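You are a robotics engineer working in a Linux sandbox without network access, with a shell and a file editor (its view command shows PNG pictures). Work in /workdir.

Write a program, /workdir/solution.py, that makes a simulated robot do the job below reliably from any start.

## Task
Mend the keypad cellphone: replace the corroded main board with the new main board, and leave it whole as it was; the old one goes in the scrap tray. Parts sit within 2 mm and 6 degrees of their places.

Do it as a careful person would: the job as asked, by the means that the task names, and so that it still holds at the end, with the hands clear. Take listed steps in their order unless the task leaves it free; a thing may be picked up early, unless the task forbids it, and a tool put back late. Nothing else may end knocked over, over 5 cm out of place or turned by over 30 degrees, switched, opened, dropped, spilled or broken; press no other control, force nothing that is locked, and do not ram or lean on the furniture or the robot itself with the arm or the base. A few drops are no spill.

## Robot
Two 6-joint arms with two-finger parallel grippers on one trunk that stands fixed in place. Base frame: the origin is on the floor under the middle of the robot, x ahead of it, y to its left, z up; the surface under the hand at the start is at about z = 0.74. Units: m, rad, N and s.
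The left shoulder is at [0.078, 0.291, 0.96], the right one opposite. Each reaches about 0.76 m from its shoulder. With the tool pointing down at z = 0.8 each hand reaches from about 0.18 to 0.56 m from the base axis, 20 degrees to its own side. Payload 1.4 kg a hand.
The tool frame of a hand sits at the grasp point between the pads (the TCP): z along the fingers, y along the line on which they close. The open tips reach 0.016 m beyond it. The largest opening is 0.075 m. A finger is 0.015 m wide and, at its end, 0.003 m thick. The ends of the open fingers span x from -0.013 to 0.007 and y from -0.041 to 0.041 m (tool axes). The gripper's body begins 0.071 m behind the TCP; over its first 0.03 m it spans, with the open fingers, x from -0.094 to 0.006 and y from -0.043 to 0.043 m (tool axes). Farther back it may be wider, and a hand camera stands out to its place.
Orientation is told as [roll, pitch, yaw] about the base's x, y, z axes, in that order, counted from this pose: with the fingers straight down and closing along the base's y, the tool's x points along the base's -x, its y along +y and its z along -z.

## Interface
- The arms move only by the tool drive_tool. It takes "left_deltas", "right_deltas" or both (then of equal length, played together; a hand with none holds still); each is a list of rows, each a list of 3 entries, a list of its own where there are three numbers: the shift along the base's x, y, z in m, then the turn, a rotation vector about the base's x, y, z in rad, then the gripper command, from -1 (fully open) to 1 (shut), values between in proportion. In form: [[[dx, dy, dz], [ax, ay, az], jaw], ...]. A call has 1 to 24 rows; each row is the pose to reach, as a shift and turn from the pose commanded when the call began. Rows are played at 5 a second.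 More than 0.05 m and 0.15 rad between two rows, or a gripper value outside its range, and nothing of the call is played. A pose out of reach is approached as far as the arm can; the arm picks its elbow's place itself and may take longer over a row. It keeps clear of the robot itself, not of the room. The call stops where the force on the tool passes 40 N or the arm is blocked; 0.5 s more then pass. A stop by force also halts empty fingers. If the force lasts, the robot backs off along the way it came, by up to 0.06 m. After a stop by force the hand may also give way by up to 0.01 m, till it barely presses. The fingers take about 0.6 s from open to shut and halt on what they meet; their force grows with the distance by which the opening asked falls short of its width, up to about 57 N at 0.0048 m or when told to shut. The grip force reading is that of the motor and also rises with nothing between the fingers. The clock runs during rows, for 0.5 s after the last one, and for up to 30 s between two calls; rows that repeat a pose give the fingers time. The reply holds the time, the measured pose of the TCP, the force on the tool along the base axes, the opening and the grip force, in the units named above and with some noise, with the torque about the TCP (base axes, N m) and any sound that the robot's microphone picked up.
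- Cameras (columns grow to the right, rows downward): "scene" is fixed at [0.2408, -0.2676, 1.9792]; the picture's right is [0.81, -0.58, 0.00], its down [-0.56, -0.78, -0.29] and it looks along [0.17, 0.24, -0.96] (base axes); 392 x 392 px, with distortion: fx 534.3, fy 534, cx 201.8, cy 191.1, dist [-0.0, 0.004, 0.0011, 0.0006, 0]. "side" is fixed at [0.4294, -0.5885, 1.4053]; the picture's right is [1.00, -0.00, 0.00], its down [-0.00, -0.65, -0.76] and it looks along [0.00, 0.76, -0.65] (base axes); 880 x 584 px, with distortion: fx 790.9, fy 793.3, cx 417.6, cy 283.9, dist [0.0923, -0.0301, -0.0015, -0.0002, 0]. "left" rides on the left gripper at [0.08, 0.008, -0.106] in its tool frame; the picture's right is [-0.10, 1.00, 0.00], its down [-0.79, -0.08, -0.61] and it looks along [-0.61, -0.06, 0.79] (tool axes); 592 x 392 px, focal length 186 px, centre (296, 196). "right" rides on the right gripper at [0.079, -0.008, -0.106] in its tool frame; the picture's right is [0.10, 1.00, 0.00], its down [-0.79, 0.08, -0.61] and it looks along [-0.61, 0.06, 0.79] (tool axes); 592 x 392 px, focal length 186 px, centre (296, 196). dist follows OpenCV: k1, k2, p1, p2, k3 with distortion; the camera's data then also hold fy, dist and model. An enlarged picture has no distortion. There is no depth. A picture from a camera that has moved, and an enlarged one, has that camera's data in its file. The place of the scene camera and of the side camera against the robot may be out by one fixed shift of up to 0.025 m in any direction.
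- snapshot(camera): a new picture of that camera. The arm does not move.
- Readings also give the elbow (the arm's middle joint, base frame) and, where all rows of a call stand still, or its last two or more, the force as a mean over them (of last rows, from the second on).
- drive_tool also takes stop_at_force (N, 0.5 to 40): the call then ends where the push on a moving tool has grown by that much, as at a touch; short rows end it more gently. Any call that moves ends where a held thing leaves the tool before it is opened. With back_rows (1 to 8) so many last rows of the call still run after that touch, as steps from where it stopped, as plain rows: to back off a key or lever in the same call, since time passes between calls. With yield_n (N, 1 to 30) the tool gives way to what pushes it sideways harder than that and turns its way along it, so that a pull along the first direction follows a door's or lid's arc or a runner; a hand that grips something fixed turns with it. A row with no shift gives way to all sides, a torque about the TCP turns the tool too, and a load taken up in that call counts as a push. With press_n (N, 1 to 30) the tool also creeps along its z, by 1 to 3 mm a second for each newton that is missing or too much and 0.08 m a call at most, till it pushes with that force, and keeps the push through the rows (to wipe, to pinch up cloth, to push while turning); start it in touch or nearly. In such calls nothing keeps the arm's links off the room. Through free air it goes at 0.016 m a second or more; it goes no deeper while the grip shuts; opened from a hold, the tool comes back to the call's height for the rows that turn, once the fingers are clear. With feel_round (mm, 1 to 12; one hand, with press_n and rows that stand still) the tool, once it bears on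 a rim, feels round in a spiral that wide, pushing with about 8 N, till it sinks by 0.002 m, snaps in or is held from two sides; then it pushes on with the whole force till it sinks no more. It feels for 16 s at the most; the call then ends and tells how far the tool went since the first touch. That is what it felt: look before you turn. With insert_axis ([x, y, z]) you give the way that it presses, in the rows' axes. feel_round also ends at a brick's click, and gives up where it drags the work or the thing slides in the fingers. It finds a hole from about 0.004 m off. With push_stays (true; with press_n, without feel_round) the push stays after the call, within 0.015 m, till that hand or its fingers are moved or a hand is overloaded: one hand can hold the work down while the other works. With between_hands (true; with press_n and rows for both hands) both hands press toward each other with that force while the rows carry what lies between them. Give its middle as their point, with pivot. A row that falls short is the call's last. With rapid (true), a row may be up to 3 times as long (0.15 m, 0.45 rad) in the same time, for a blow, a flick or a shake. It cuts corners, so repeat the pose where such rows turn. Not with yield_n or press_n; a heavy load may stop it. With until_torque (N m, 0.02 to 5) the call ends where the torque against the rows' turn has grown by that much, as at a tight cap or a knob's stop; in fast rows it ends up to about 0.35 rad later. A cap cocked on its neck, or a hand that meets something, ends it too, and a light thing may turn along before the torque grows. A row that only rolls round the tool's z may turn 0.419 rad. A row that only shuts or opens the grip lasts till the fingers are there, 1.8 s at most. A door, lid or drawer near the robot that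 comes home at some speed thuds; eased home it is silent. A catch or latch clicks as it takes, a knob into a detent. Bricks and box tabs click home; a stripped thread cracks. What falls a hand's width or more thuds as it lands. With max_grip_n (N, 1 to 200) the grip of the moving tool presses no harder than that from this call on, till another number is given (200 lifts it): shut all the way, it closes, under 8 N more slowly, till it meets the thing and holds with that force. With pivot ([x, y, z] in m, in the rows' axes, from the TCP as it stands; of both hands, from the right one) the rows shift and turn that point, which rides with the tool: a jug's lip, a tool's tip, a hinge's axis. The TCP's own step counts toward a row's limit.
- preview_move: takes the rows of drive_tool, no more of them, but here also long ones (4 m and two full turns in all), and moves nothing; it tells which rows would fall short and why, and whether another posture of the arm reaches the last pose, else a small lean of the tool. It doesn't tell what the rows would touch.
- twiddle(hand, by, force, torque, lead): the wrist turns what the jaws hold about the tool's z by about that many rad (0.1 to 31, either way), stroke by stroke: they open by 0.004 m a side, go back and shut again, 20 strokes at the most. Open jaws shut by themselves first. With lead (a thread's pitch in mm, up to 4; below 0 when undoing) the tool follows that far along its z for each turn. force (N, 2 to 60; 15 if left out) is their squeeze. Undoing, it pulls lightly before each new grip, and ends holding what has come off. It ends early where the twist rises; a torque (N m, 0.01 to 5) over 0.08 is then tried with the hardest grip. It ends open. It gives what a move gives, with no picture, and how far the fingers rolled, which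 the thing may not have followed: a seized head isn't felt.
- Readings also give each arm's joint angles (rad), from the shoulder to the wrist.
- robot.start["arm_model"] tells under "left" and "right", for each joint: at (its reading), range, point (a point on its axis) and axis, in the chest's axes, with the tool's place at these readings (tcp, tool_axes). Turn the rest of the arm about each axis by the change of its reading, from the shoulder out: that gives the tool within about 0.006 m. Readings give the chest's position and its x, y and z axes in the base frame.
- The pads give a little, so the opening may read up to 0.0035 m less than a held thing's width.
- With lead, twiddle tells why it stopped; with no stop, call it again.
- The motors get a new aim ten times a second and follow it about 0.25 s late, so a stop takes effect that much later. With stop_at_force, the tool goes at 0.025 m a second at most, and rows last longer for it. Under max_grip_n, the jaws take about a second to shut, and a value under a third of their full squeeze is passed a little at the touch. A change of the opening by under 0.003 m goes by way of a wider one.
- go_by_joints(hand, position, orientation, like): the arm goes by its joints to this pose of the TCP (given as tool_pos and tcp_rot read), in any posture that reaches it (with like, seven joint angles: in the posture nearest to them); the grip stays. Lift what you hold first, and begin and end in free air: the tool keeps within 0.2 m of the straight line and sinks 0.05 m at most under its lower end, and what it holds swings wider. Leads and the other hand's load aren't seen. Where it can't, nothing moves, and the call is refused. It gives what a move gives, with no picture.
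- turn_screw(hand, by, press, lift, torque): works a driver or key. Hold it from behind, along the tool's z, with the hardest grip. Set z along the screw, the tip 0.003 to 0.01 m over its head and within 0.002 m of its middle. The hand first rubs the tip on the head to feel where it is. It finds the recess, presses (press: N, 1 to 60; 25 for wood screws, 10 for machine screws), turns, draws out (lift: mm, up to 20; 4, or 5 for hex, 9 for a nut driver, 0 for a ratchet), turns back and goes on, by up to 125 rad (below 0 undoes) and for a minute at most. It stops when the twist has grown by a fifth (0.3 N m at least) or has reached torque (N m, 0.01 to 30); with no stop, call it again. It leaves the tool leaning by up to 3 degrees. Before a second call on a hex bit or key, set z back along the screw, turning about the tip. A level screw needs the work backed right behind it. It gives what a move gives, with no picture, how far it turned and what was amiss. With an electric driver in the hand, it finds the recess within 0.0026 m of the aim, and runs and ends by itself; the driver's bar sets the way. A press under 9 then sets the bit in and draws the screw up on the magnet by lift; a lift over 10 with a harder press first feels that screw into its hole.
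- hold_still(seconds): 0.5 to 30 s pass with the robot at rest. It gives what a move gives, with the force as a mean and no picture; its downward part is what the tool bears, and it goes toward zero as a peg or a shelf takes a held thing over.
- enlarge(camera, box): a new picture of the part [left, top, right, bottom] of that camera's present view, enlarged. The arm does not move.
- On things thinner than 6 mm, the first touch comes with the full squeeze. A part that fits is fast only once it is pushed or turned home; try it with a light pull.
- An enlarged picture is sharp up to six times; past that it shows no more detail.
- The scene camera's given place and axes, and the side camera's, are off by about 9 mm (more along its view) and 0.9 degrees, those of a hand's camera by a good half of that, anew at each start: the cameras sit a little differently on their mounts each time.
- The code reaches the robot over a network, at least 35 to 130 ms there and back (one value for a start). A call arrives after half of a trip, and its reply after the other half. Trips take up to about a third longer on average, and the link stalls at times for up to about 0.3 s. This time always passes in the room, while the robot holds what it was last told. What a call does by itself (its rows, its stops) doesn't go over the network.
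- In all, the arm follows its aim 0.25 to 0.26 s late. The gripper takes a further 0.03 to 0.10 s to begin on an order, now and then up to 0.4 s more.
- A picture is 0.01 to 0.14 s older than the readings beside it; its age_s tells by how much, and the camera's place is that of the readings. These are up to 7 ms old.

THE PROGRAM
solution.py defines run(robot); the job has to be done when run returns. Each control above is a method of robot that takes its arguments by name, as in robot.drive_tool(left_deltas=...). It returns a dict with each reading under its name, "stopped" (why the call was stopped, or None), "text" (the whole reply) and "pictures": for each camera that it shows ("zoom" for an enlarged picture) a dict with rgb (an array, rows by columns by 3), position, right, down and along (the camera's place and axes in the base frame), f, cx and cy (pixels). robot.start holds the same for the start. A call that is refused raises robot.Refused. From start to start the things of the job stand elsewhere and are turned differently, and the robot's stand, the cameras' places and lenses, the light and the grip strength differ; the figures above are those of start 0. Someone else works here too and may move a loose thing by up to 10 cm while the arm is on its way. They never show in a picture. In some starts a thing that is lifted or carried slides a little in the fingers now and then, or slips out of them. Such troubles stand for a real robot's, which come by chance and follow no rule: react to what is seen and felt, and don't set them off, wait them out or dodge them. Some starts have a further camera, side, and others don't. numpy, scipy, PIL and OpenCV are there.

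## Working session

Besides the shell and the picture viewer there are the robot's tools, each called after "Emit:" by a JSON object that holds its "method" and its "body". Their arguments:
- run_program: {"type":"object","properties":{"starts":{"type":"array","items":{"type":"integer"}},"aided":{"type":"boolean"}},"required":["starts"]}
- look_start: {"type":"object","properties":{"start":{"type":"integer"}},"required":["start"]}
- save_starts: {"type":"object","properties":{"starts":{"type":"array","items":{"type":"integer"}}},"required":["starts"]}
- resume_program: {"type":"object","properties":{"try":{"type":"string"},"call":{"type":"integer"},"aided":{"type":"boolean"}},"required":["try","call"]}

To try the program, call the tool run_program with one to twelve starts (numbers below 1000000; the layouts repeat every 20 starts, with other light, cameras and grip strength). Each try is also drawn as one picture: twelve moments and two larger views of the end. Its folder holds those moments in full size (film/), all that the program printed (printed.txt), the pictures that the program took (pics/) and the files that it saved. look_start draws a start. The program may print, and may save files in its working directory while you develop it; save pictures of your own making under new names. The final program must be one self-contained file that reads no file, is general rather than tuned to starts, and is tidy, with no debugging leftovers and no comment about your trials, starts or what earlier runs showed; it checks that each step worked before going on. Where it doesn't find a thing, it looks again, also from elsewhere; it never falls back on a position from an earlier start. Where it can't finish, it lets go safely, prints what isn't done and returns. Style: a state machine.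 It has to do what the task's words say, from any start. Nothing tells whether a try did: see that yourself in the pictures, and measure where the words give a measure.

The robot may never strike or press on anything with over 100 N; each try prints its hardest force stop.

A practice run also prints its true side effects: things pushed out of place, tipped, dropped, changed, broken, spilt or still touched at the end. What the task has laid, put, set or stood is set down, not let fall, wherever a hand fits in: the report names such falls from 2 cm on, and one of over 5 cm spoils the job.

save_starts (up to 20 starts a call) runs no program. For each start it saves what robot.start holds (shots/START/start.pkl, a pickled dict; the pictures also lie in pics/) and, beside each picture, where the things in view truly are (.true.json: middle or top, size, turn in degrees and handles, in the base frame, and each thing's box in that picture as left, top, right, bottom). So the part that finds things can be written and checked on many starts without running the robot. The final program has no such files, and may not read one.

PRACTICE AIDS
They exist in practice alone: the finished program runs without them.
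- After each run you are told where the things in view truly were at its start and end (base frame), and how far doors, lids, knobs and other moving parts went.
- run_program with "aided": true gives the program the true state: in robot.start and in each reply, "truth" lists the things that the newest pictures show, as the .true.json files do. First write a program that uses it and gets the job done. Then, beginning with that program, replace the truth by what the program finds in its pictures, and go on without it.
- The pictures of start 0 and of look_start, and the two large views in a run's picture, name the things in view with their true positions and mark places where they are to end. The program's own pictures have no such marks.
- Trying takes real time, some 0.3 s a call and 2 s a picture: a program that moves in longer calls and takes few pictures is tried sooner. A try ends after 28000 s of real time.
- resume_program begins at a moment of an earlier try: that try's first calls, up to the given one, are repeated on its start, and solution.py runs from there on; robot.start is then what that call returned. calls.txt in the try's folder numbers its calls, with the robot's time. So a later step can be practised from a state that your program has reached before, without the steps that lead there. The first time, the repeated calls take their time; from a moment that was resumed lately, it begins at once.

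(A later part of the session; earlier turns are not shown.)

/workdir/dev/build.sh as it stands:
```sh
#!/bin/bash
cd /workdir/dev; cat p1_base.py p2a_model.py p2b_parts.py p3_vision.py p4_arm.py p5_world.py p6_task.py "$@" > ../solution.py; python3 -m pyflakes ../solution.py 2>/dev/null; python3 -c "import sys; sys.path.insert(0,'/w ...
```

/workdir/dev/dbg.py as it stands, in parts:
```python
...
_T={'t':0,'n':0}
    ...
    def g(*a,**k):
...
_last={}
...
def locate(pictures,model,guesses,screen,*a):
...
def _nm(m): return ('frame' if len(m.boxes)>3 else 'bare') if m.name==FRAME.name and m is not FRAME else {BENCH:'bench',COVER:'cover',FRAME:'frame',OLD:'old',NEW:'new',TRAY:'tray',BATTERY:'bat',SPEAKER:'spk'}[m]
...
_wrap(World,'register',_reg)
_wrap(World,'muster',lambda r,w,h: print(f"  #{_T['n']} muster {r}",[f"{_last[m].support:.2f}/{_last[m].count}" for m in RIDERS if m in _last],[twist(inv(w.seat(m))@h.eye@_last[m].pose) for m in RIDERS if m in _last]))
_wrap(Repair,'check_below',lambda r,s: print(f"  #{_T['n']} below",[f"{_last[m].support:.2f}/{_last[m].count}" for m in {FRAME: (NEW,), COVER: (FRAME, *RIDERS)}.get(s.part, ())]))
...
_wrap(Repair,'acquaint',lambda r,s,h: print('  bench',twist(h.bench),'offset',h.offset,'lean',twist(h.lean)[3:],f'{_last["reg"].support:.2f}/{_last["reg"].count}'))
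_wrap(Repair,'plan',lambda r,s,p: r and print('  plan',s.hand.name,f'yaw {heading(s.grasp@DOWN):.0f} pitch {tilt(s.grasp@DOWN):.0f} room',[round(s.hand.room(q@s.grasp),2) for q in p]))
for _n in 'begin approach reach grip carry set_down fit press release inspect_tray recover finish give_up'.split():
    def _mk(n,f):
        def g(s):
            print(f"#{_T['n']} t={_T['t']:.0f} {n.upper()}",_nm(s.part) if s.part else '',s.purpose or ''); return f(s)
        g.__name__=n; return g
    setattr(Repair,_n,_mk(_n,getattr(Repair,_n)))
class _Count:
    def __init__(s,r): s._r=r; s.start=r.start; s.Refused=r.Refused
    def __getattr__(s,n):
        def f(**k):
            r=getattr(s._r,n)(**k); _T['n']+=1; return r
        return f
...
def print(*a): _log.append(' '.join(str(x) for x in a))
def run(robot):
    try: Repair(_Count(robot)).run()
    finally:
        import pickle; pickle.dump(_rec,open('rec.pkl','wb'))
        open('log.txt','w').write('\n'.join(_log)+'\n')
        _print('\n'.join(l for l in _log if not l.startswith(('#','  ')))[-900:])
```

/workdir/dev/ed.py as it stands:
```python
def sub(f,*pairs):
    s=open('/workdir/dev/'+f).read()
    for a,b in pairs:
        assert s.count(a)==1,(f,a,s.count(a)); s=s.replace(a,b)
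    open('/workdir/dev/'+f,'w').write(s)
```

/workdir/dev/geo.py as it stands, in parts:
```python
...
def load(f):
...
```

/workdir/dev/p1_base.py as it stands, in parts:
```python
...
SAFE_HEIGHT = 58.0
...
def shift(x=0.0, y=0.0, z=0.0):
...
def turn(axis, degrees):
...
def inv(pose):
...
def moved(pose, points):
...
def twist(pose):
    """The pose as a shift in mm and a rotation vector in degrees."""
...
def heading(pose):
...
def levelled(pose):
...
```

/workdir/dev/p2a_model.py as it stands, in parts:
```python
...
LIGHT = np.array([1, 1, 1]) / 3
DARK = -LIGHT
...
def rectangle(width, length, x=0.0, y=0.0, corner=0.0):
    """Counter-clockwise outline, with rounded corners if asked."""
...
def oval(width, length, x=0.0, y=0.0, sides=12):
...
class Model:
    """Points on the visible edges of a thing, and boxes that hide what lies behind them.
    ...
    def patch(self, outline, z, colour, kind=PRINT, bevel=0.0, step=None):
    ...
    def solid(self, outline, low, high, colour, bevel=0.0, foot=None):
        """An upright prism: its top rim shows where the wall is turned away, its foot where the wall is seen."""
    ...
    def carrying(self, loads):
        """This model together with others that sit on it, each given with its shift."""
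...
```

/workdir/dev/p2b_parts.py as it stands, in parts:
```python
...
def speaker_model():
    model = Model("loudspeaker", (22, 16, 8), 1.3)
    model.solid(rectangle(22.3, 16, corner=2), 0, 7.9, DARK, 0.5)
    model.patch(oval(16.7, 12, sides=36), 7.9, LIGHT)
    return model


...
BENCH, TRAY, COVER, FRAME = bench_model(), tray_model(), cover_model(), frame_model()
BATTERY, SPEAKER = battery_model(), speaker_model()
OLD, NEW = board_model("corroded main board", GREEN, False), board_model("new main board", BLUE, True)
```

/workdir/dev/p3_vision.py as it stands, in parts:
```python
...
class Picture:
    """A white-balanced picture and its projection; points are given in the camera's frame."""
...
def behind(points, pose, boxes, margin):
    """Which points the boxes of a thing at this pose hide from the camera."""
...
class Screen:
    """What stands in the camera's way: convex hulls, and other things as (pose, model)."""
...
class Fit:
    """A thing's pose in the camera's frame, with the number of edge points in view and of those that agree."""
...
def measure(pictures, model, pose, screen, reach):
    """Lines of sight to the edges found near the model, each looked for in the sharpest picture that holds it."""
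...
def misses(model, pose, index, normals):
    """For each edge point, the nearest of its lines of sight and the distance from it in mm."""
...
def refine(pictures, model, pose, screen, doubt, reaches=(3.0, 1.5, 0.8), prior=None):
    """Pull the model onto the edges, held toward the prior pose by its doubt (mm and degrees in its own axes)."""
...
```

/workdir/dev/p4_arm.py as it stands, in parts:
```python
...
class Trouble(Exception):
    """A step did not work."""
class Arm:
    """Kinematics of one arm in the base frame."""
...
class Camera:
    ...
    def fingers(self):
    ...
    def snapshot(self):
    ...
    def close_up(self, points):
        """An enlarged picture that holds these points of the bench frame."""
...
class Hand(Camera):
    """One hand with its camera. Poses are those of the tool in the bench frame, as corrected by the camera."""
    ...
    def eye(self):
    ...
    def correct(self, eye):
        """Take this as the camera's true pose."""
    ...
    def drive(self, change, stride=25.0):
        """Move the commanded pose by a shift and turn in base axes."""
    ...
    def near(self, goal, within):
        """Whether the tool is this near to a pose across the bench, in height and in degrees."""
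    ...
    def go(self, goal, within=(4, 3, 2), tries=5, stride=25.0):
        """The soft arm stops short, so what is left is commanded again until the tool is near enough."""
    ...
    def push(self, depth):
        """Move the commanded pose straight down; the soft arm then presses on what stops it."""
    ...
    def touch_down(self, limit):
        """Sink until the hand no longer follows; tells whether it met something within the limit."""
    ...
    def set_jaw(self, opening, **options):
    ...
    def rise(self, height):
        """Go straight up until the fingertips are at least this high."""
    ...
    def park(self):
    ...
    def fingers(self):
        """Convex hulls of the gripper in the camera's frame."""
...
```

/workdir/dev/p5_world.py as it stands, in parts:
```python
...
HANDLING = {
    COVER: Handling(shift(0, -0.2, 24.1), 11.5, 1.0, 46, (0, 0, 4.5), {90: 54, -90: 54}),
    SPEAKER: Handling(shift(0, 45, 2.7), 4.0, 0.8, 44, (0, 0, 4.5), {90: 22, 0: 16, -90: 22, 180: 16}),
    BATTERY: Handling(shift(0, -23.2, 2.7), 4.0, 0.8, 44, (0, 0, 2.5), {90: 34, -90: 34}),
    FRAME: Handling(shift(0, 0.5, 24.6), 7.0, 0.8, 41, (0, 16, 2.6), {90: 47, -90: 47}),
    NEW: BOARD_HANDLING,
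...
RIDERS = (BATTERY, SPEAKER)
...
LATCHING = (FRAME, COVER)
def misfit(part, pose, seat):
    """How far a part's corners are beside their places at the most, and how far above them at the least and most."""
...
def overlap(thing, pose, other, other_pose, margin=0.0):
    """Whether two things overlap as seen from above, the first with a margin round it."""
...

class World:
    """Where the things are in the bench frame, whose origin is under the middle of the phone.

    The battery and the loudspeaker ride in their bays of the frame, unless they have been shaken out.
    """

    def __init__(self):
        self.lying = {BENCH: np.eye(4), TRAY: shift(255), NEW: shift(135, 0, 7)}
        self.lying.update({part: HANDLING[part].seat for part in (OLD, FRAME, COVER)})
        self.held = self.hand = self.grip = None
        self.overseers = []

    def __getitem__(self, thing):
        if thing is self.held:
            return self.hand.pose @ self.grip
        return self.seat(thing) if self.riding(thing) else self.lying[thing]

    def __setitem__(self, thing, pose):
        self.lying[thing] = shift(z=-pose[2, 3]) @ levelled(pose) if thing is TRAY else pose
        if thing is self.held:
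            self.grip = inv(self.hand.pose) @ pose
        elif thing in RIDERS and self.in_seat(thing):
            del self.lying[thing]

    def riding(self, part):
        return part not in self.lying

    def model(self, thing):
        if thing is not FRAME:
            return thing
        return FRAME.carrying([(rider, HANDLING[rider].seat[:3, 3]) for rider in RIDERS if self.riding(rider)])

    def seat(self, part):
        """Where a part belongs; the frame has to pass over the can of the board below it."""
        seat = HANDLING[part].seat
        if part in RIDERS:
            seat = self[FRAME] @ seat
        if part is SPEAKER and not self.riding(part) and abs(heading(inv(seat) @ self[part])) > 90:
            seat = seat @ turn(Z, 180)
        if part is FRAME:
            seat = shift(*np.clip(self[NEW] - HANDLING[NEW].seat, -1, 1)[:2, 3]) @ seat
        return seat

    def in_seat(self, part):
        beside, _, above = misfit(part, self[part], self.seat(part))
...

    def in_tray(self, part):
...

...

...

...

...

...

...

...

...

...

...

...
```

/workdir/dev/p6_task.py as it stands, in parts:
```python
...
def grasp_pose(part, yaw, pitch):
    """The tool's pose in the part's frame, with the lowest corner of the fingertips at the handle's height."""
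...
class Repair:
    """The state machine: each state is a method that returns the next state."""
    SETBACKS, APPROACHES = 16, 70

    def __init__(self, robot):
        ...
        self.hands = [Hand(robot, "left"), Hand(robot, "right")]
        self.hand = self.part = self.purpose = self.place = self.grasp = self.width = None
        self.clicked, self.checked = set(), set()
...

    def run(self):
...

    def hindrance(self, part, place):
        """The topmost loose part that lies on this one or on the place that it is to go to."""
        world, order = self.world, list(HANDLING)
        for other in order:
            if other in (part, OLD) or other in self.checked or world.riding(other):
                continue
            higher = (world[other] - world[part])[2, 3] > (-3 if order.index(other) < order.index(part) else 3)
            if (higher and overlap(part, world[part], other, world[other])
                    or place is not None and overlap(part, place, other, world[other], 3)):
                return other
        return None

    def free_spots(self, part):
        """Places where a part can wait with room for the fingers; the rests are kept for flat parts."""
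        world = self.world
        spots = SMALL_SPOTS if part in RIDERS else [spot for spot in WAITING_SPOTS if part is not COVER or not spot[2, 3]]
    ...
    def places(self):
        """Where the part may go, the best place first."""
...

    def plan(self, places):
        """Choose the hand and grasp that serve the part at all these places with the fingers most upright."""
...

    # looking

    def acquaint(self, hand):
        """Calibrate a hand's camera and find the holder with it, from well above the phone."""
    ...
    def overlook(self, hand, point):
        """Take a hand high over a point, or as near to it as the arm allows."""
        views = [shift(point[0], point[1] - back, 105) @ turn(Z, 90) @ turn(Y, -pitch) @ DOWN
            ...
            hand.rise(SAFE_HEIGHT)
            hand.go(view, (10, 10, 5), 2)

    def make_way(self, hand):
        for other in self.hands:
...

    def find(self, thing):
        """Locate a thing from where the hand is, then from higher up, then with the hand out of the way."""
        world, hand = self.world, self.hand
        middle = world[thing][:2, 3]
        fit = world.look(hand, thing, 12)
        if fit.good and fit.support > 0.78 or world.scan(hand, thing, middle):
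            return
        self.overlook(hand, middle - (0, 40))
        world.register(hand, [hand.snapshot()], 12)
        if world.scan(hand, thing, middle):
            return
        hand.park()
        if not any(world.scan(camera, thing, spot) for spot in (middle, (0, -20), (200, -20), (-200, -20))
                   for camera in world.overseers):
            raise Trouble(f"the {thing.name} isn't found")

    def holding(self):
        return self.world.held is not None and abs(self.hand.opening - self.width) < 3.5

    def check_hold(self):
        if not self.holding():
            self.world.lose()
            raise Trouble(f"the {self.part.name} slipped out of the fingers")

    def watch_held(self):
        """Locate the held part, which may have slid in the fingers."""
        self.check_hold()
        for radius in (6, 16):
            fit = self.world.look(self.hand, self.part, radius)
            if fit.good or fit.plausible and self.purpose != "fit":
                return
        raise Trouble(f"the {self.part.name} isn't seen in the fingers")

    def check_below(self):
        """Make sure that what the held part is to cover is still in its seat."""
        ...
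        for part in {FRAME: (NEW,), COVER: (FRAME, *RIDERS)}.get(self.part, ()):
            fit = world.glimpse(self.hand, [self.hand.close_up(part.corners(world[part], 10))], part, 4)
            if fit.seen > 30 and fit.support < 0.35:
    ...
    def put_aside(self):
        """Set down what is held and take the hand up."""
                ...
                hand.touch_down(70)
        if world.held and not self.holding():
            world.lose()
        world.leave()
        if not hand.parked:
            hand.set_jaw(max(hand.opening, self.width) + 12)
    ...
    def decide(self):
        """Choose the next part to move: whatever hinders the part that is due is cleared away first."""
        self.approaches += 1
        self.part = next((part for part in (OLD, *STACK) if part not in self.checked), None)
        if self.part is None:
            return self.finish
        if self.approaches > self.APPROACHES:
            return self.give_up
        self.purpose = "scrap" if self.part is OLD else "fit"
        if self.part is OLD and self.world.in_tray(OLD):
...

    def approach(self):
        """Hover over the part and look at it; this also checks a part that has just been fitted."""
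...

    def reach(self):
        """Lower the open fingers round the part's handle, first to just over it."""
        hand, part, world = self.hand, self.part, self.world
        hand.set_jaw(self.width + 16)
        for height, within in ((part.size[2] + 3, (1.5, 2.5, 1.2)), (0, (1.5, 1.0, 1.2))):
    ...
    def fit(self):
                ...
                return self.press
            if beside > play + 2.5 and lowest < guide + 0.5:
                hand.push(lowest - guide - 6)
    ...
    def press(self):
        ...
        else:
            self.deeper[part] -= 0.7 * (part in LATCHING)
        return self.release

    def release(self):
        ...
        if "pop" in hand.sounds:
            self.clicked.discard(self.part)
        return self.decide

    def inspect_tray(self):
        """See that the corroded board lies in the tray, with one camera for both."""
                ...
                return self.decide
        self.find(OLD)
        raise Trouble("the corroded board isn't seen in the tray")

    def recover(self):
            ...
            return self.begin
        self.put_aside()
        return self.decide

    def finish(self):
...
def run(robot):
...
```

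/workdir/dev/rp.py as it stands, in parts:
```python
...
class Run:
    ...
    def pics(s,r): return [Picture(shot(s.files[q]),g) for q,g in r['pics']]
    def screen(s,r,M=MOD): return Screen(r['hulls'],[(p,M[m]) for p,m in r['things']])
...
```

View /workdir/pics/m.png

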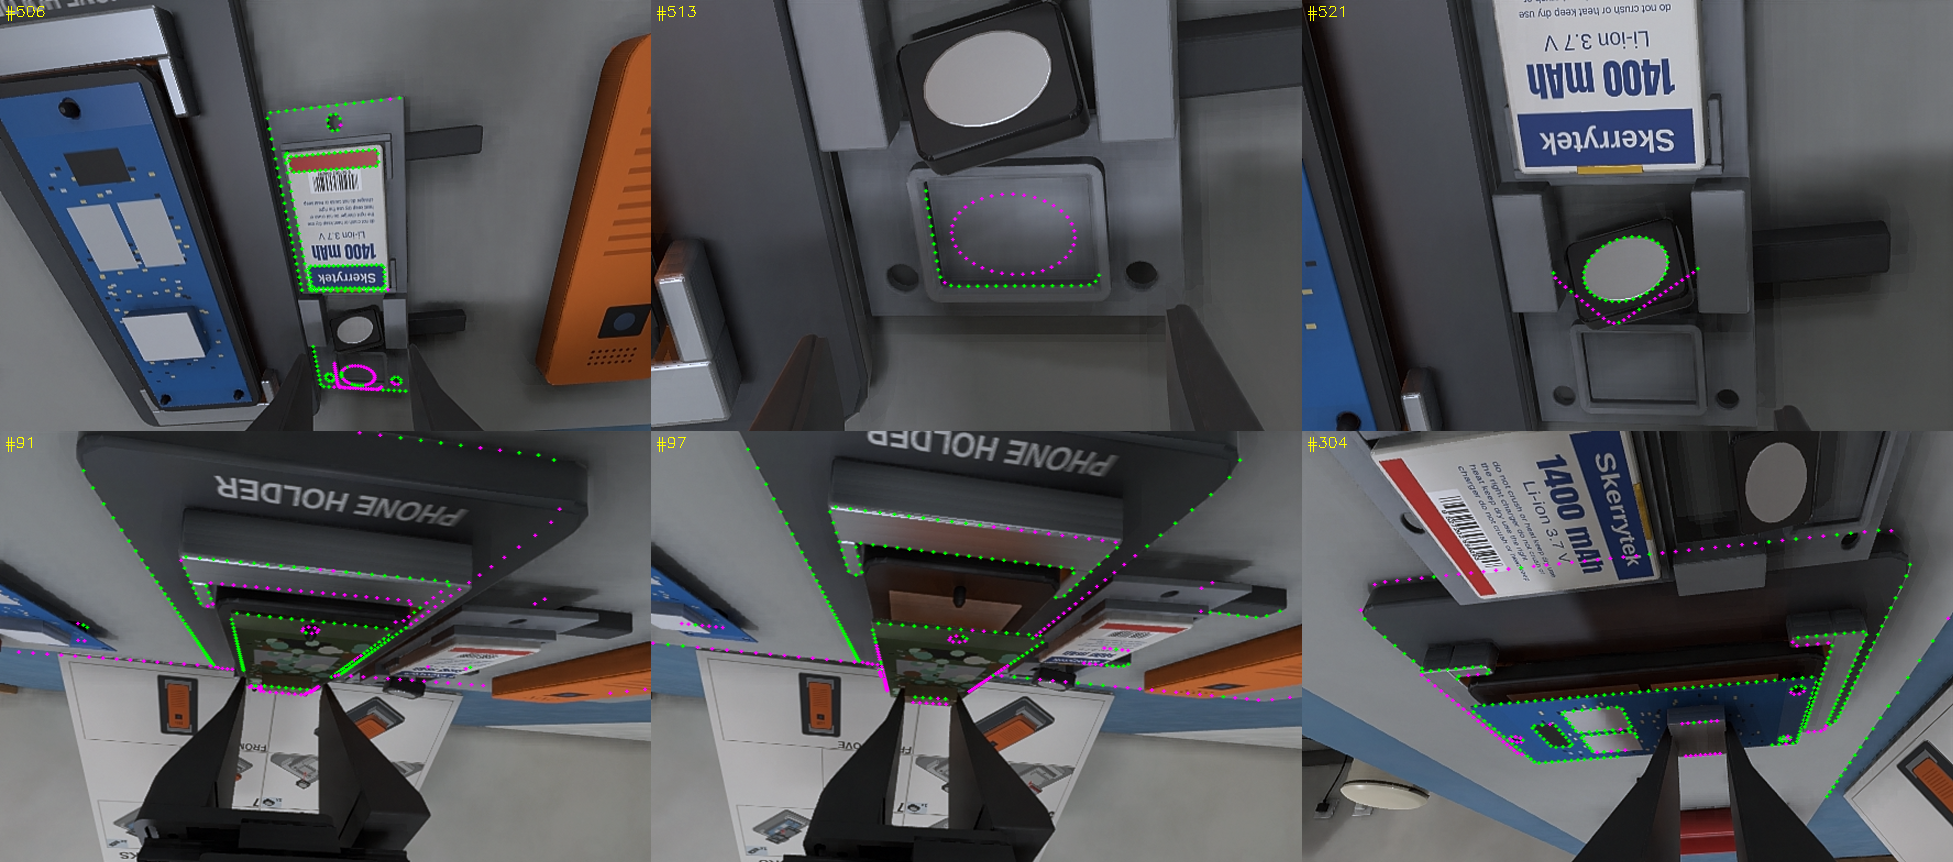

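```bash
cd /workdir/runs; for d in 018*; do echo $d $(ls $d/pics/*.png | wc -l) $(stat -c %y $d/calls.txt $d/pics/000_left.png $d/log.txt| cut -c12-19); done
cd ../dev; cat > a10.py <<'E'
from rp import *
from scipy.optimize import minimize
R=Run('018_start21'); R4=Run('018_start24')
def spk(w,l,c,b,ow,ol,z,oz):
    m=Model("loudspeaker",(22,16,8),1.3)
    m.solid(rectangle(w,l,corner=c),0,z,DARK,b,DARK)
    m.patch(oval(ow,ol,sides=36),z+oz,LIGHT); return m
C=[]
for r in R.rec:
    if r['model']=='spk' and r['n'] in (51,55,59,69,74,86,96,105,115,372,376,379,127,386,369) and r['count']>40: C.append((R.pics(r),R.screen(r),r['pose'],r['n']))
def ev(p,v=False):
    m=spk(*p); tot=0
    for P,sc,pose,n in C:
        f=refine(P,m,pose,sc,(5,5,5,4,4,4),(1.0,0.6))
        i,nr,noise=measure(P,m,f.pose,sc,0.6); g=misses(m,f.pose,i,nr)[1]
        tot+=np.mean(np.minimum((g/0.3)**2,1))
        if v:
            b=[x for x in R.rec if x['n']==n and x['model']=='bench']
            print(n,round(f.support,2),f.count,twist(inv(b[-1]['pose'])@f.pose) if b else '')
    return tot/len(C)
p=np.array([22,16,2,0.5,16.7,12,7.9,0.])
print(ev(p,1))
for it in range(3):
    for k,st in ((2,.5),(3,.25),(4,.15),(5,.15),(1,.15),(6,.2),(7,.2)):
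        c=[(ev(p+np.eye(8)[k]*st*s/(1+it/2)),s) for s in (-1,0,1)]; p[k]+=st*min(c)[1]/(1+it/2)
    print(p,min(c)[0])
ev(p,1)
E
python3 a10.py
```

```text
018_start21 382 00:00:00 00:00:00 18:17:37
018_start22 471 00:00:00 00:00:00 18:22:07
018_start24 129 00:00:00 00:00:00 18:00:59
51 0.69 52 [ 0.17 44.39 28.16 -2.74 -1.13 -0.49]
55 0.96 67 [ 0.12 45.56 26.4  -1.39  0.76  1.23]
59 0.82 55 [ 0.01 45.71 26.44 -1.53  1.06  1.36]
69 0.77 51 [-0.18 45.16 27.32 -2.03  0.96  0.89]
74 0.77 58 [-0.01 44.54 28.12 -2.91 -0.97 -0.99]
86 0.66 61 [ 0.13 42.86 30.85 -4.01 -2.88 -2.89]
96 0.77 58 [ 0.04 45.79 26.29 -1.69 -0.24  0.19]
105 0.8 53 [-0.19 45.2  27.08 -2.08  0.9   0.98]
115 0.77 57 [-0.06 44.64 28.   -2.69 -1.67 -1.58]
127 0.87 61 [ -84.12 -112.78   46.05   -0.54   -1.54   -0.82]
369 0.86 89 
372 0.81 76 [-124.89  -66.68   -1.41   -0.29    1.85   -0.08]
376 0.8 83 [-125.09  -68.06    0.3    -2.4     1.61    0.12]
379 0.87 82 [-124.49  -68.02    0.17   -2.34    0.37   -0.52]
386 0.89 59 [-125.85  -66.44   41.88    0.32   -0.65   -0.65]
0.28642765932220937
[22.   15.85  2.5   0.75 16.85 12.15  7.9   0.2 ] 0.1129069191183483
[22.   15.95  2.17  0.75 16.95 12.15  7.9   0.2 ] 0.08613287915448768
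[22.   16.02  1.92  0.88 16.95 12.22  8.    0.2 ] 0.0794048329343923
51 0.89 67 [ 0.2  45.53 26.56 -0.97 -0.38  0.28]
55 1.0 66 [ 0.24 45.99 25.7  -0.52  0.7   1.34]
59 1.0 66 [ 0.07 46.14 25.96 -0.45  1.09  1.4 ]
69 1.0 66 [-0.01 45.75 26.72 -0.73  0.58  0.93]
74 0.96 72 [ 0.07 46.01 26.34 -0.81  0.15  0.48]
86 0.92 68 [ 0.02 45.49 26.5  -1.42 -0.37 -0.01]
96 0.95 71 [ 0.01 46.09 26.02 -0.7   0.02  0.35]
105 1.0 66 [-0.11 45.58 26.7  -0.99  0.81  1.06]
115 0.96 72 [-0.08 46.03 26.34 -0.72 -0.25  0.15]
127 1.0 68 [ -84.1  -112.52   45.41   -0.6    -1.36   -0.41]
369 0.91 95 
372 0.96 90 [-124.73  -66.56   -1.84   -0.52    1.11    0.13]
376 0.89 93 [-125.08  -68.34    0.74   -2.14    1.31    0.16]
379 0.96 90 [-124.49  -68.07    0.28   -1.67    0.3    -0.31]
386 1.0 64 [-125.8   -66.29   41.44    0.29   -0.7    -0.36]
```

```bash
cd /workdir/dev; python3 - <<'E'
from ed import sub
sub('p2b_parts.py',('''    model.solid(rectangle(22.3, 16, corner=2), 0, 7.9, DARK, 0.5)
    model.patch(oval(16.7, 12, sides=36), 7.9, LIGHT)''','''    model.solid(rectangle(21.85, 15.9, corner=2), 0, 8, DARK, 0.85, DARK)
    model.patch(oval(16.85, 12.1, sides=44), 8.1, LIGHT)'''),('(22, 16, 8), 1.3)','(22, 16, 8), 1.5)'))
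s=open('p5_world.py').read()
s=s[:s.index('class World:')]+'''class World:
    """Where the things are in the bench frame, whose origin is under the middle of the phone.

    The battery and the loudspeaker ride in their bays of the frame. One that has been shaken out lies on its own,
    or is missing, with only a guess at its place.
    """

    def __init__(self):
        self.lying = {BENCH: np.eye(4), TRAY: shift(255), NEW: shift(135, 0, 7)}
        self.lying.update({part: HANDLING[part].seat for part in (OLD, FRAME, COVER)})
        self.missing = {}
        self.held = self.hand = self.grip = None
        self.overseers = []

    def __getitem__(self, thing):
        if thing is self.held:
            return self.hand.pose @ self.grip
        return self.seat(thing) if self.riding(thing) else {**self.missing, **self.lying}[thing]

    def __setitem__(self, thing, pose):
        self.missing.pop(thing, None)
        self.lying[thing] = shift(z=-pose[2, 3]) @ levelled(pose) if thing is TRAY else pose
        if thing is self.held:
            self.grip = inv(self.hand.pose) @ pose
        elif thing in RIDERS and self.in_seat(thing):
            del self.lying[thing]

    def riding(self, part):
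        return part not in self.lying and part not in self.missing

    def model(self, thing):
        if thing is not FRAME:
            return thing
        return FRAME.carrying([(rider, HANDLING[rider].seat[:3, 3]) for rider in RIDERS if self.riding(rider)])

    def seat(self, part):
        """Where a part belongs; the frame has to pass over the can of the board below it."""
        seat = HANDLING[part].seat
        if part in RIDERS:
            seat = self[FRAME] @ seat
        if part is SPEAKER and not self.riding(part) and abs(heading(inv(seat) @ self[part])) > 90:
            seat = seat @ turn(Z, 180)
        if part is FRAME:
            seat = shift(*np.clip(self[NEW] - HANDLING[NEW].seat, -1, 1)[:2, 3]) @ seat
        return seat

    def in_seat(self, part):
        beside, _, above = misfit(part, self[part], self.seat(part))
        return part not in self.missing and max(beside, above) < (2.1 if part is SPEAKER else 1.7)

    def in_tray(self, part):
        corners = part.corners(inv(self[TRAY]) @ self[part])[::2]
        return bool(np.all(np.abs(corners[:, :2]) < TRAY.size[:2] / 2) and np.ptp(corners[:, 2]) < 16)

    def take(self, hand, part):
        """The part is gripped; what lies loose on it may come along or stay behind."""
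        self.lying[part] = self[part]
        self.held, self.hand, self.grip = part, hand, inv(hand.pose) @ self[part]
        for rider in RIDERS:
            if part is FRAME and rider in self.lying and overlap(part, self[part], rider, self[rider]):
                self.missing[rider] = self.lying.pop(rider)

    def leave(self):
        if self.held:
            self.lying[self.held], self.held = self[self.held], None

    def lose(self):
        """The held part has fallen onto what lies under it."""
        part, pose = self.held, levelled(self[self.held])
        pose[2, 3] = min(pose[2, 3], self.top(pose[:3, 3], 0, part))
        self.lying[part], self.held = pose, None

    def top(self, point, margin, but):
        """The height of the highest thing within a margin round a point."""
        height = 0.0
        for thing in self.lying:
            local = moved(inv(self[thing]), point)
            for low, high in self.model(thing).boxes if thing is not but else ():
                if np.all((local > low - margin)[:2] & (local < high + margin)[:2]):
                    height = max(height, moved(self[thing], [*np.clip(local, low, high)[:2], high[2]])[2])
        return height

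    def screen(self, camera, but):
        view = inv(camera.eye)
        return Screen(camera.fingers(),
                      [(view @ self[thing], self.model(thing)) for thing in self.lying if thing is not but])

    def register(self, hand, pictures, radius):
        """Correct the hand's pose by the holder as its camera sees it, trying other heights if the fit is poor."""
        view, screen = inv(hand.eye), self.screen(hand, BENCH)
        doubt = np.array([1, 1, 1, 0.3, 0.3, 0.3]) * min(radius, 12)
        fit = Fit(view)
        for lifts in ([0], [-1, 1, -2, 2]):
            if fit.support < 0.78:
                guesses = [view @ shift(z=lift * (2.5 + radius / 6)) for lift in lifts]
                other = locate(pictures, BENCH, guesses, screen, doubt, radius + 4, radius / 8, 1.5 + radius / 50)
                fit = other if other.merit > fit.merit + 0.3 else fit
        if fit.good:
            hand.correct(inv(fit.pose))
        return fit.good

    def glimpse(self, camera, pictures, thing, pose, radius):
        """The best fit of a thing within a radius of a pose."""
        doubt = np.array([1, 1, 1, 0.8, 0.8, 0.8]) * min(radius, 5)
        return locate(pictures, self.model(thing), [inv(camera.eye) @ pose], self.screen(camera, thing), doubt,
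                      radius, radius / 2)

    def sight(self, camera, pictures, thing, pose, radius):
        fit = self.glimpse(camera, pictures, thing, pose, radius)
        if fit.good:
            self[thing] = camera.eye @ fit.pose
        return fit

    def look(self, hand, thing, radius=6):
        """Locate the hand, where it has the holder in view, and a thing that should be about where it was."""
        area, distance = thing.corners(self[thing], radius), abs(self[thing][0, 3])
        if distance < 40 and thing not in RIDERS:
            pictures = [hand.close_up(np.vstack([area, BENCH.corners(np.eye(4), 3)]))]
        else:
            pictures = [hand.close_up(area)] + ([hand.snapshot()] if distance < 210 else [])
        if distance < 210:
            self.register(hand, pictures[::-1], radius)
        return self.sight(hand, pictures, thing, self[thing], radius)

    def scan(self, camera, thing, middle):
        """Search for a thing at any heading and height round a point, then confirm it in a close-up."""
        view = inv(camera.eye)
        picture = camera.close_up(thing.corners(shift(*middle), 110))
        guesses = [view @ shift(*middle, height) for height in ((0,) if thing is TRAY else (3, 16, 29))]
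        fit = locate([picture], self.model(thing), guesses, self.screen(camera, thing), (9, 9, 9, 9, 9, 9), 125, 180,
                     min(3.0, thing.size[0] / 15), 8, view @ self[thing])
        pose = camera.eye @ fit.pose
        return fit.count > 25 and self.sight(camera, [camera.close_up(thing.corners(pose, 20))], thing, pose, 8).good

    def muster(self, hand):
        """Check that the riders are still in their bays; tells those that aren't."""
        pictures = [hand.close_up(FRAME.corners(self[FRAME], 6))]
        gone = {rider: self[rider] for rider in filter(self.riding, RIDERS)
                if not self.glimpse(hand, pictures, rider, self[rider], 0.5).good}
        self.missing.update(gone)
        return list(gone)
'''
open('p5_world.py','w').write(s)

s=open('p6_task.py').read()
def cut(a,b,new):
    global s
    i=s.index(a); j=s.index(b,i); s=s[:i]+new+s[j:]
cut("        self.hand = self.part =","    def run","""        self.hand = self.part = self.purpose = self.place = self.grasp = self.width = self.slack = None
        self.clicked, self.checked, self.unsure = set(), set(), []
        self.setbacks = self.rounds = self.drags = 0
        self.deeper = dict.fromkeys(HANDLING, 0.0)

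""")
s=s.replace("SETBACKS, APPROACHES = 16, 70","SETBACKS, ROUNDS = 16, 80")
cut("    def hindrance","    def free_spots",'''    def hindrance(self, part, place):
        """The topmost loose part that lies on this one or on the place that it is to go to."""
        world, order = self.world, list(HANDLING)
        for other in order:
            if other in (part, OLD) or other in self.checked or other not in world.lying:
                continue
            higher = (world[other] - world[part])[2, 3] > (-3 if order.index(other) < order.index(part) else 3)
            if higher and overlap(part, world[part], other, world[other]):
                if part is not FRAME or other not in RIDERS:
                    return other
            elif place is not None and overlap(part, place, other, world[other], 3):
                return other
        return None

''')
cut("    def plan(self","    # looking",'''    def finger_room(self, tool, width):
        """How much wider than the part the fingers can open at this pose without landing on something else."""
        for slack in (16, 9):
            tips = [moved(tool, [x, side * ((width + slack) / 2 + y), z]) for side in (1, -1)
                    for x, y, z in ((4.7, 0, 16), (-4.7, 0, 15), (4.7, 3, 15), (-4.7, 3, 15), (-14, 5, 3), (5, 5, 3))]
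            if all(self.world.top(tip, 0.5, self.part) < tip[2] + 0.5 for tip in tips):
                return slack
        return 0

    def plan(self, places, gripping=True):
        """Choose the hand and grasp that serve the part at all these places with the fingers most upright."""
        part, options = self.part, []
        for yaw, width in HANDLING[part].widths.items():
            slack = self.finger_room(places[0] @ grasp_pose(part, yaw, 0), width) if gripping else 16
            options += [(abs(pitch) + 3 * (yaw != 90) + 16 - slack, hand, grasp_pose(part, yaw, pitch), width, slack)
                        for hand in self.hands for pitch in range(-18, 58, 3) if slack]
        lowest = np.inf
        for cost, hand, grasp, width, slack in sorted(options, key=lambda option: option[0]):
            room = np.inf if cost < lowest else -1
            for tool in [shift(z=lift) @ place @ grasp for place in places for lift in (0, 32)]:
                room = min(room, self.room(hand, tool)) if room > 0.02 else room
            cost += max(0, 1 - room / 0.16) * (24 if cost < 20 else 6)
            if room > 0.02 and cost < lowest:
                self.hand, self.grasp, self.width, self.slack, lowest = hand, grasp, width, slack, cost
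        return lowest < np.inf

    def plan_move(self):
        """Choose a place and a grasp. A part that lies too far round is first turned part of the way, and one that
        leaves no room for the fingers is first dragged into the open."""
        part, start = self.part, self.world[self.part]
        for self.place in self.places():
            if self.plan([start, self.place]):
                return
        self.purpose = "clear"
        for share in (0, 0.5):
            for spot in self.free_spots(part):
                self.place = spot @ turn(Z, share * heading(start))
                if misfit(part, start, self.place)[0] > 25 and self.plan([start, self.place]):
                    return
        self.purpose = "drag"
        if not self.plan([levelled(start)], gripping=False):
            raise Trouble(f"no hand reaches the {part.name}")

''')
cut("    def find(self","    def holding",'''    def find(self, thing):
        """Locate a thing from where the hand is, then from higher up, then with the hand out of the way."""
        world, hand = self.world, self.hand
        middle = world[thing][:2, 3]
        if not hand.parked:
            fit = world.look(hand, thing, 12)
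            if fit.good and fit.support > 0.7 or world.scan(hand, thing, middle):
                return True
        for spot in [middle] + ([world[FRAME][:2, 3]] if thing in RIDERS else []):
            if hand.registered and self.overlook(hand, spot - (0, 40)):
                world.register(hand, [hand.snapshot()], 12)
                if world.scan(hand, thing, spot):
                    return True
        hand.park()
        return any(world.scan(camera, thing, spot) for spot in (middle, (0, -20), (200, -20), (-200, -20))
                   for camera in world.overseers)

''')
s=s.replace('''"""Take a hand high over a point, or as near to it as the arm allows."""''','''"""Take a hand high over a point, or as near to it as the arm allows; tells whether it can."""''')
s=s.replace("""            hand.go(view, (10, 10, 5), 2)
""","""            hand.go(view, (10, 10, 5), 2)
        return view is not None
""")
cut("    def watch_held","    def check_below",'''    def watch_held(self):
        """Locate the held part, which may have slid in the fingers; only one that is to be fitted has to be seen."""
        self.check_hold()
        if not any(self.world.look(self.hand, self.part, radius).good for radius in (6, 16)) and self.purpose == "fit":
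            raise Trouble(f"the {self.part.name} isn't seen in the fingers")

''')
s=s.replace("[self.hand.close_up(part.corners(world[part], 10))], part, 4)","[self.hand.close_up(part.corners(world[part], 10))], part, world[part], 5)")
s=s.replace("""            self.world.lose()
            raise Trouble(f"the {self.part.name} slipped""","""            raise Trouble(f"the {self.part.name} slipped""")
s=s.replace("""        if world.held and not self.holding():
            world.lose()
        world.leave()
""","""        if world.held:
            self.unsure.append(part)
            if self.holding():
                world.leave()
            else:
                world.lose()
""")
s=s.replace("""        self.approaches += 1
""","""        self.rounds += 1
""")
s=s.replace("""        if self.approaches > self.APPROACHES:
            return self.give_up
""","""        if self.rounds > self.ROUNDS:
            return self.give_up
        if self.unsure or self.part in self.world.missing:
            self.part = self.unsure.pop() if self.unsure else self.part
            return self.seek
""")
cut("    def approach(self","    def reach(self",'''    def seek(self):
        """Find a part that has fallen. A rider that isn't found may be hidden in the frame, until it is due."""
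        part, world = self.part, self.world
        if self.find(part):
            if part is FRAME and not self.hand.parked:
                self.unsure += world.muster(self.hand)
        elif part not in RIDERS or FRAME in self.checked:
            raise Trouble(f"the {part.name} isn't found")
        return self.decide

    def approach(self):
        """Hover over the part and look at it; this also checks a part that has just been fitted."""
        part, world = self.part, self.world
        checking = self.fitted() and self.plan([world[part]], gripping=False)
        if not checking:
            self.plan_move()
        hand, before = self.hand, world[part]
        hover = shift(z=32) @ levelled(before) @ self.grasp
        self.make_way(hand)
        if not hand.registered:
            self.acquaint(hand)
        if not hand.near(hover, (20, 60, 12)):
            hand.rise(SAFE_HEIGHT)
            hand.go(shift(z=max(0, SAFE_HEIGHT - moved(hover, Hand.TIP)[:, 2].min())) @ hover, (8, 8, 4), 2)
        hand.go(hover)
        if not self.find(part):
            raise Trouble(f"the {part.name} isn't found")
        if max(map(abs, misfit(part, world[part], before))) > 12 or not hand.near(hover, (25, 25, 10)):
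            return self.decide
        if part is FRAME:
            self.unsure += world.muster(hand)
        if self.fitted() or part is OLD and world.in_tray(OLD):
            self.checked |= {part, *filter(world.riding, RIDERS if part is FRAME else ())}
        if checking or self.unsure or part in self.checked or world.riding(part):
            return self.decide
        return self.drag if self.purpose == "drag" else self.reach

    def drag(self):
        """Put the shut fingers on the part and draw it away from the phone or toward the robot."""
        hand, part, world = self.hand, self.part, self.world
        outward = np.sign(world[part][0, 3])
        way = 28 * np.array([(outward, 0), (0, -1), (outward, -0.7)][self.drags % 3])
        self.drags += 1
        hand.set_jaw(2)
        above = levelled(world[part]) @ self.grasp
        above[:3, 3] += moved(world[part], [*HANDLING[part].handle[:2], part.size[2] + 5]) - moved(above, Hand.TIP).mean(axis=0)
        hand.go(above, (2, 3, 2), 4, 6.0)
        hand.touch_down(20)
        hand.push(3)
        hand.drive(np.r_[hand.bench[:3, :2] @ way, 0, 0, 0], 4.0)
        hand.rise(hand.tip_height + 32)
        hand.set_jaw(75)
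        world[part] = shift(*0.8 * way) @ world[part]
        self.unsure.append(part)
        return self.decide

''')
s=s.replace("""    def holding(self):""","""    def fitted(self):
        part = self.part
        return self.purpose == "fit" and self.world.in_seat(part) and (part in self.clicked or part not in LATCHING)

    def holding(self):""")
s=s.replace("hand.set_jaw(self.width + 16)","hand.set_jaw(self.width + self.slack)")
s=s.replace("""            if beside > play + 2.5 and""","""            if lowest > guide + 1.5:
                hand.lag = np.zeros(6)
            if beside > play + 2.5 and""")
s=s.replace("""            self.deeper[part] -= 0.7 * (part in LATCHING)
        return self.release""","""            self.deeper[part] -= 0.7 * (part in LATCHING)
        self.world[part] = self.place
        return self.release""")
s=s.replace("""            self.clicked.discard(self.part)
        return self.decide""","""            self.clicked.discard(self.part)
        if self.part is FRAME:
            self.unsure += self.world.missing
        return self.decide""")
s=s.replace("""        self.find(OLD)
        raise""","""        self.unsure.append(OLD)
        raise""")
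s=s.replace("""        self.put_aside()
        return self.decide""","""        self.put_aside()
        self.unsure = list(self.world.missing) + self.unsure
        return self.decide""")
open('p6_task.py','w').write(s)
s=open('dbg.py').read()
s=s.replace("muster {r}\"","muster {[_nm(m) for m in r]}\"").replace("[twist(inv(w.seat(m))@h.eye@_last[m].pose) for m in RIDERS if m in _last]","''")
s=s.replace("lambda r,s,p: r and print(","lambda r,s,p,**k: r and print(").replace("for q in p]))","for q in p],s.slack))")
s=s.replace("'begin approach","'begin seek drag approach")
s=s.replace("""        def g(s):
""","""        def g(s):
            _states[_T['n'],n]=_dump(s)
""")
s=s.replace("class _Count:","""_states={}
_ALL=dict(bench=BENCH,cover=COVER,frame=FRAME,old=OLD,new=NEW,tray=TRAY,bat=BATTERY,spk=SPEAKER)
import pickle,io
class _P(pickle.Pickler):
    def persistent_id(s,o):
        if isinstance(o,Model): return _nm(o)
        if isinstance(o,_Count): return 'robot'
        if isinstance(o,Picture): return 'pic'
        if isinstance(o,dict) and 'text' in o: return 'reply'
        if isinstance(o,Camera): return 'cam:'+o.name
def _dump(s):
    b=io.BytesIO(); cams=s.hands+s.world.overseers
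    _P(b).dump((dict(vars(s),world=None),vars(s.world),{c.name:{k:v for k,v in vars(c).items() if k not in('arm','wide')} for c in cams},{c.name:(c.wide.gains,c.wide.f,c.wide.centre,c.wide.width,c.wide.height) for c in cams})); return b.getvalue()
def _load(robot,blob):
    cams={n:(Hand if n in('left','right') else Camera).__new__(Hand if n in('left','right') else Camera) for n in('left','right','scene','side')}
    class U(pickle.Unpickler):
        def persistent_load(s,p): return _ALL[p] if p in _ALL else cams[p[4:]] if p[:4]=='cam:' else dict(robot=robot,reply=robot.start).get(p)
    a,w,c,pics=U(io.BytesIO(blob)).load()
    s=Repair.__new__(Repair); vars(s).update(a); s.world=World(); vars(s.world).update(w)
    for n in c:
        vars(cams[n]).update(c[n]); p=cams[n].wide=Picture.__new__(Picture); p.gains,p.f,p.centre,p.width,p.height=pics[n]
        if n in('left','right'): cams[n].arm=Arm(_START,n)
    return s
_RESUME=None
class _Count:""")
s=s.replace("""    try: Repair(_Count(robot)).run()
    finally:
        import pickle; pickle.dump(_rec,open('rec.pkl','wb'))""","""    try:
        if _RESUME:
            s=_load(_Count(robot),_RESUME[1]); s.begin=getattr(s,_RESUME[0]); s.run()
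        else: Repair(_Count(robot)).run()
    finally:
        pickle.dump(_rec,open('rec.pkl','wb')); pickle.dump(_states,open('states.pkl','wb'))
        if not _RESUME: pickle.dump({k:robot.start[k] for k in('arm_model','chest position','chest axes')},open('start.pkl','wb'))""")
s=s.replace("[-900:]","[-420:]")
open('dbg.py','w').write(s)
E
cat > mkres.py <<'E'
# mkres.py RUNDIR call state -> res.py (append after dbg.py)
import sys,pickle,glob
d=glob.glob('/workdir/runs/'+sys.argv[1])[0]; S=pickle.load(open(d+'/states.pkl','rb'))
open('res.py','w').write(f"\n_RESUME=({sys.argv[3]!r},{S[int(sys.argv[2]),sys.argv[3]]!r})\n_START=pickle.loads({open(d+'/start.pkl','rb').read()!r})\n")
E
./build.sh dbg.py; sed -n '/def decide/,/def seek/p' p6_task.py
```

```text
    def decide(self):
        """Choose the next part to move: whatever hinders the part that is due is cleared away first."""
        self.rounds += 1
        self.part = next((part for part in (OLD, *STACK) if part not in self.checked), None)
        if self.part is None:
            return self.finish
        if self.rounds > self.ROUNDS:
            return self.give_up
        if self.unsure or self.part in self.world.missing:
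            self.part = self.unsure.pop() if self.unsure else self.part
            return self.seek
        self.purpose = "scrap" if self.part is OLD else "fit"
        if self.part is OLD and self.world.in_tray(OLD):
            return self.inspect_tray
        hindrance = self.hindrance(self.part, self.places()[0])
        for _ in STACK:
            if hindrance:
                self.part, self.purpose, hindrance = hindrance, "clear", self.hindrance(hindrance, None)
        return self.approach

    def seek(self):
```

```bash
cd /workdir; ls; ls dev; wc -l dev/p*.py solution.py
```

```text
dev
pics
runs
shots
solution.py
start0
a1.py
a10.py
a2.py
a3.py
a4.py
a5.py
a6.py
a7.py
a8.py
a9.py
build.sh
dbg.py
e1.py
e10.py
e11.py
e2.py
e3.py
e4.py
e5.py
e6.py
e7.py
e8.py
e9.py
ed.py
geo.py
kin.py
lg.sh
lib0.py
mk.sh
mkres.py
mont.py
opt.py
p1_base.py
p2a_model.py
p2b_parts.py
p3_vision.py
p4_arm.py
p4_old.py
p5_world.py
p6_task.py
rp.py
sm.py
t1.py
t2.py
t3.py
t4.py
t5.py
v1
vt.py
    77 dev/p1_base.py
    84 dev/p2a_model.py
    97 dev/p2b_parts.py
   243 dev/p3_vision.py
   240 dev/p4_arm.py
   202 dev/p4_old.py
   204 dev/p5_world.py
   491 dev/p6_task.py
  1530 solution.py
  3168 total
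```

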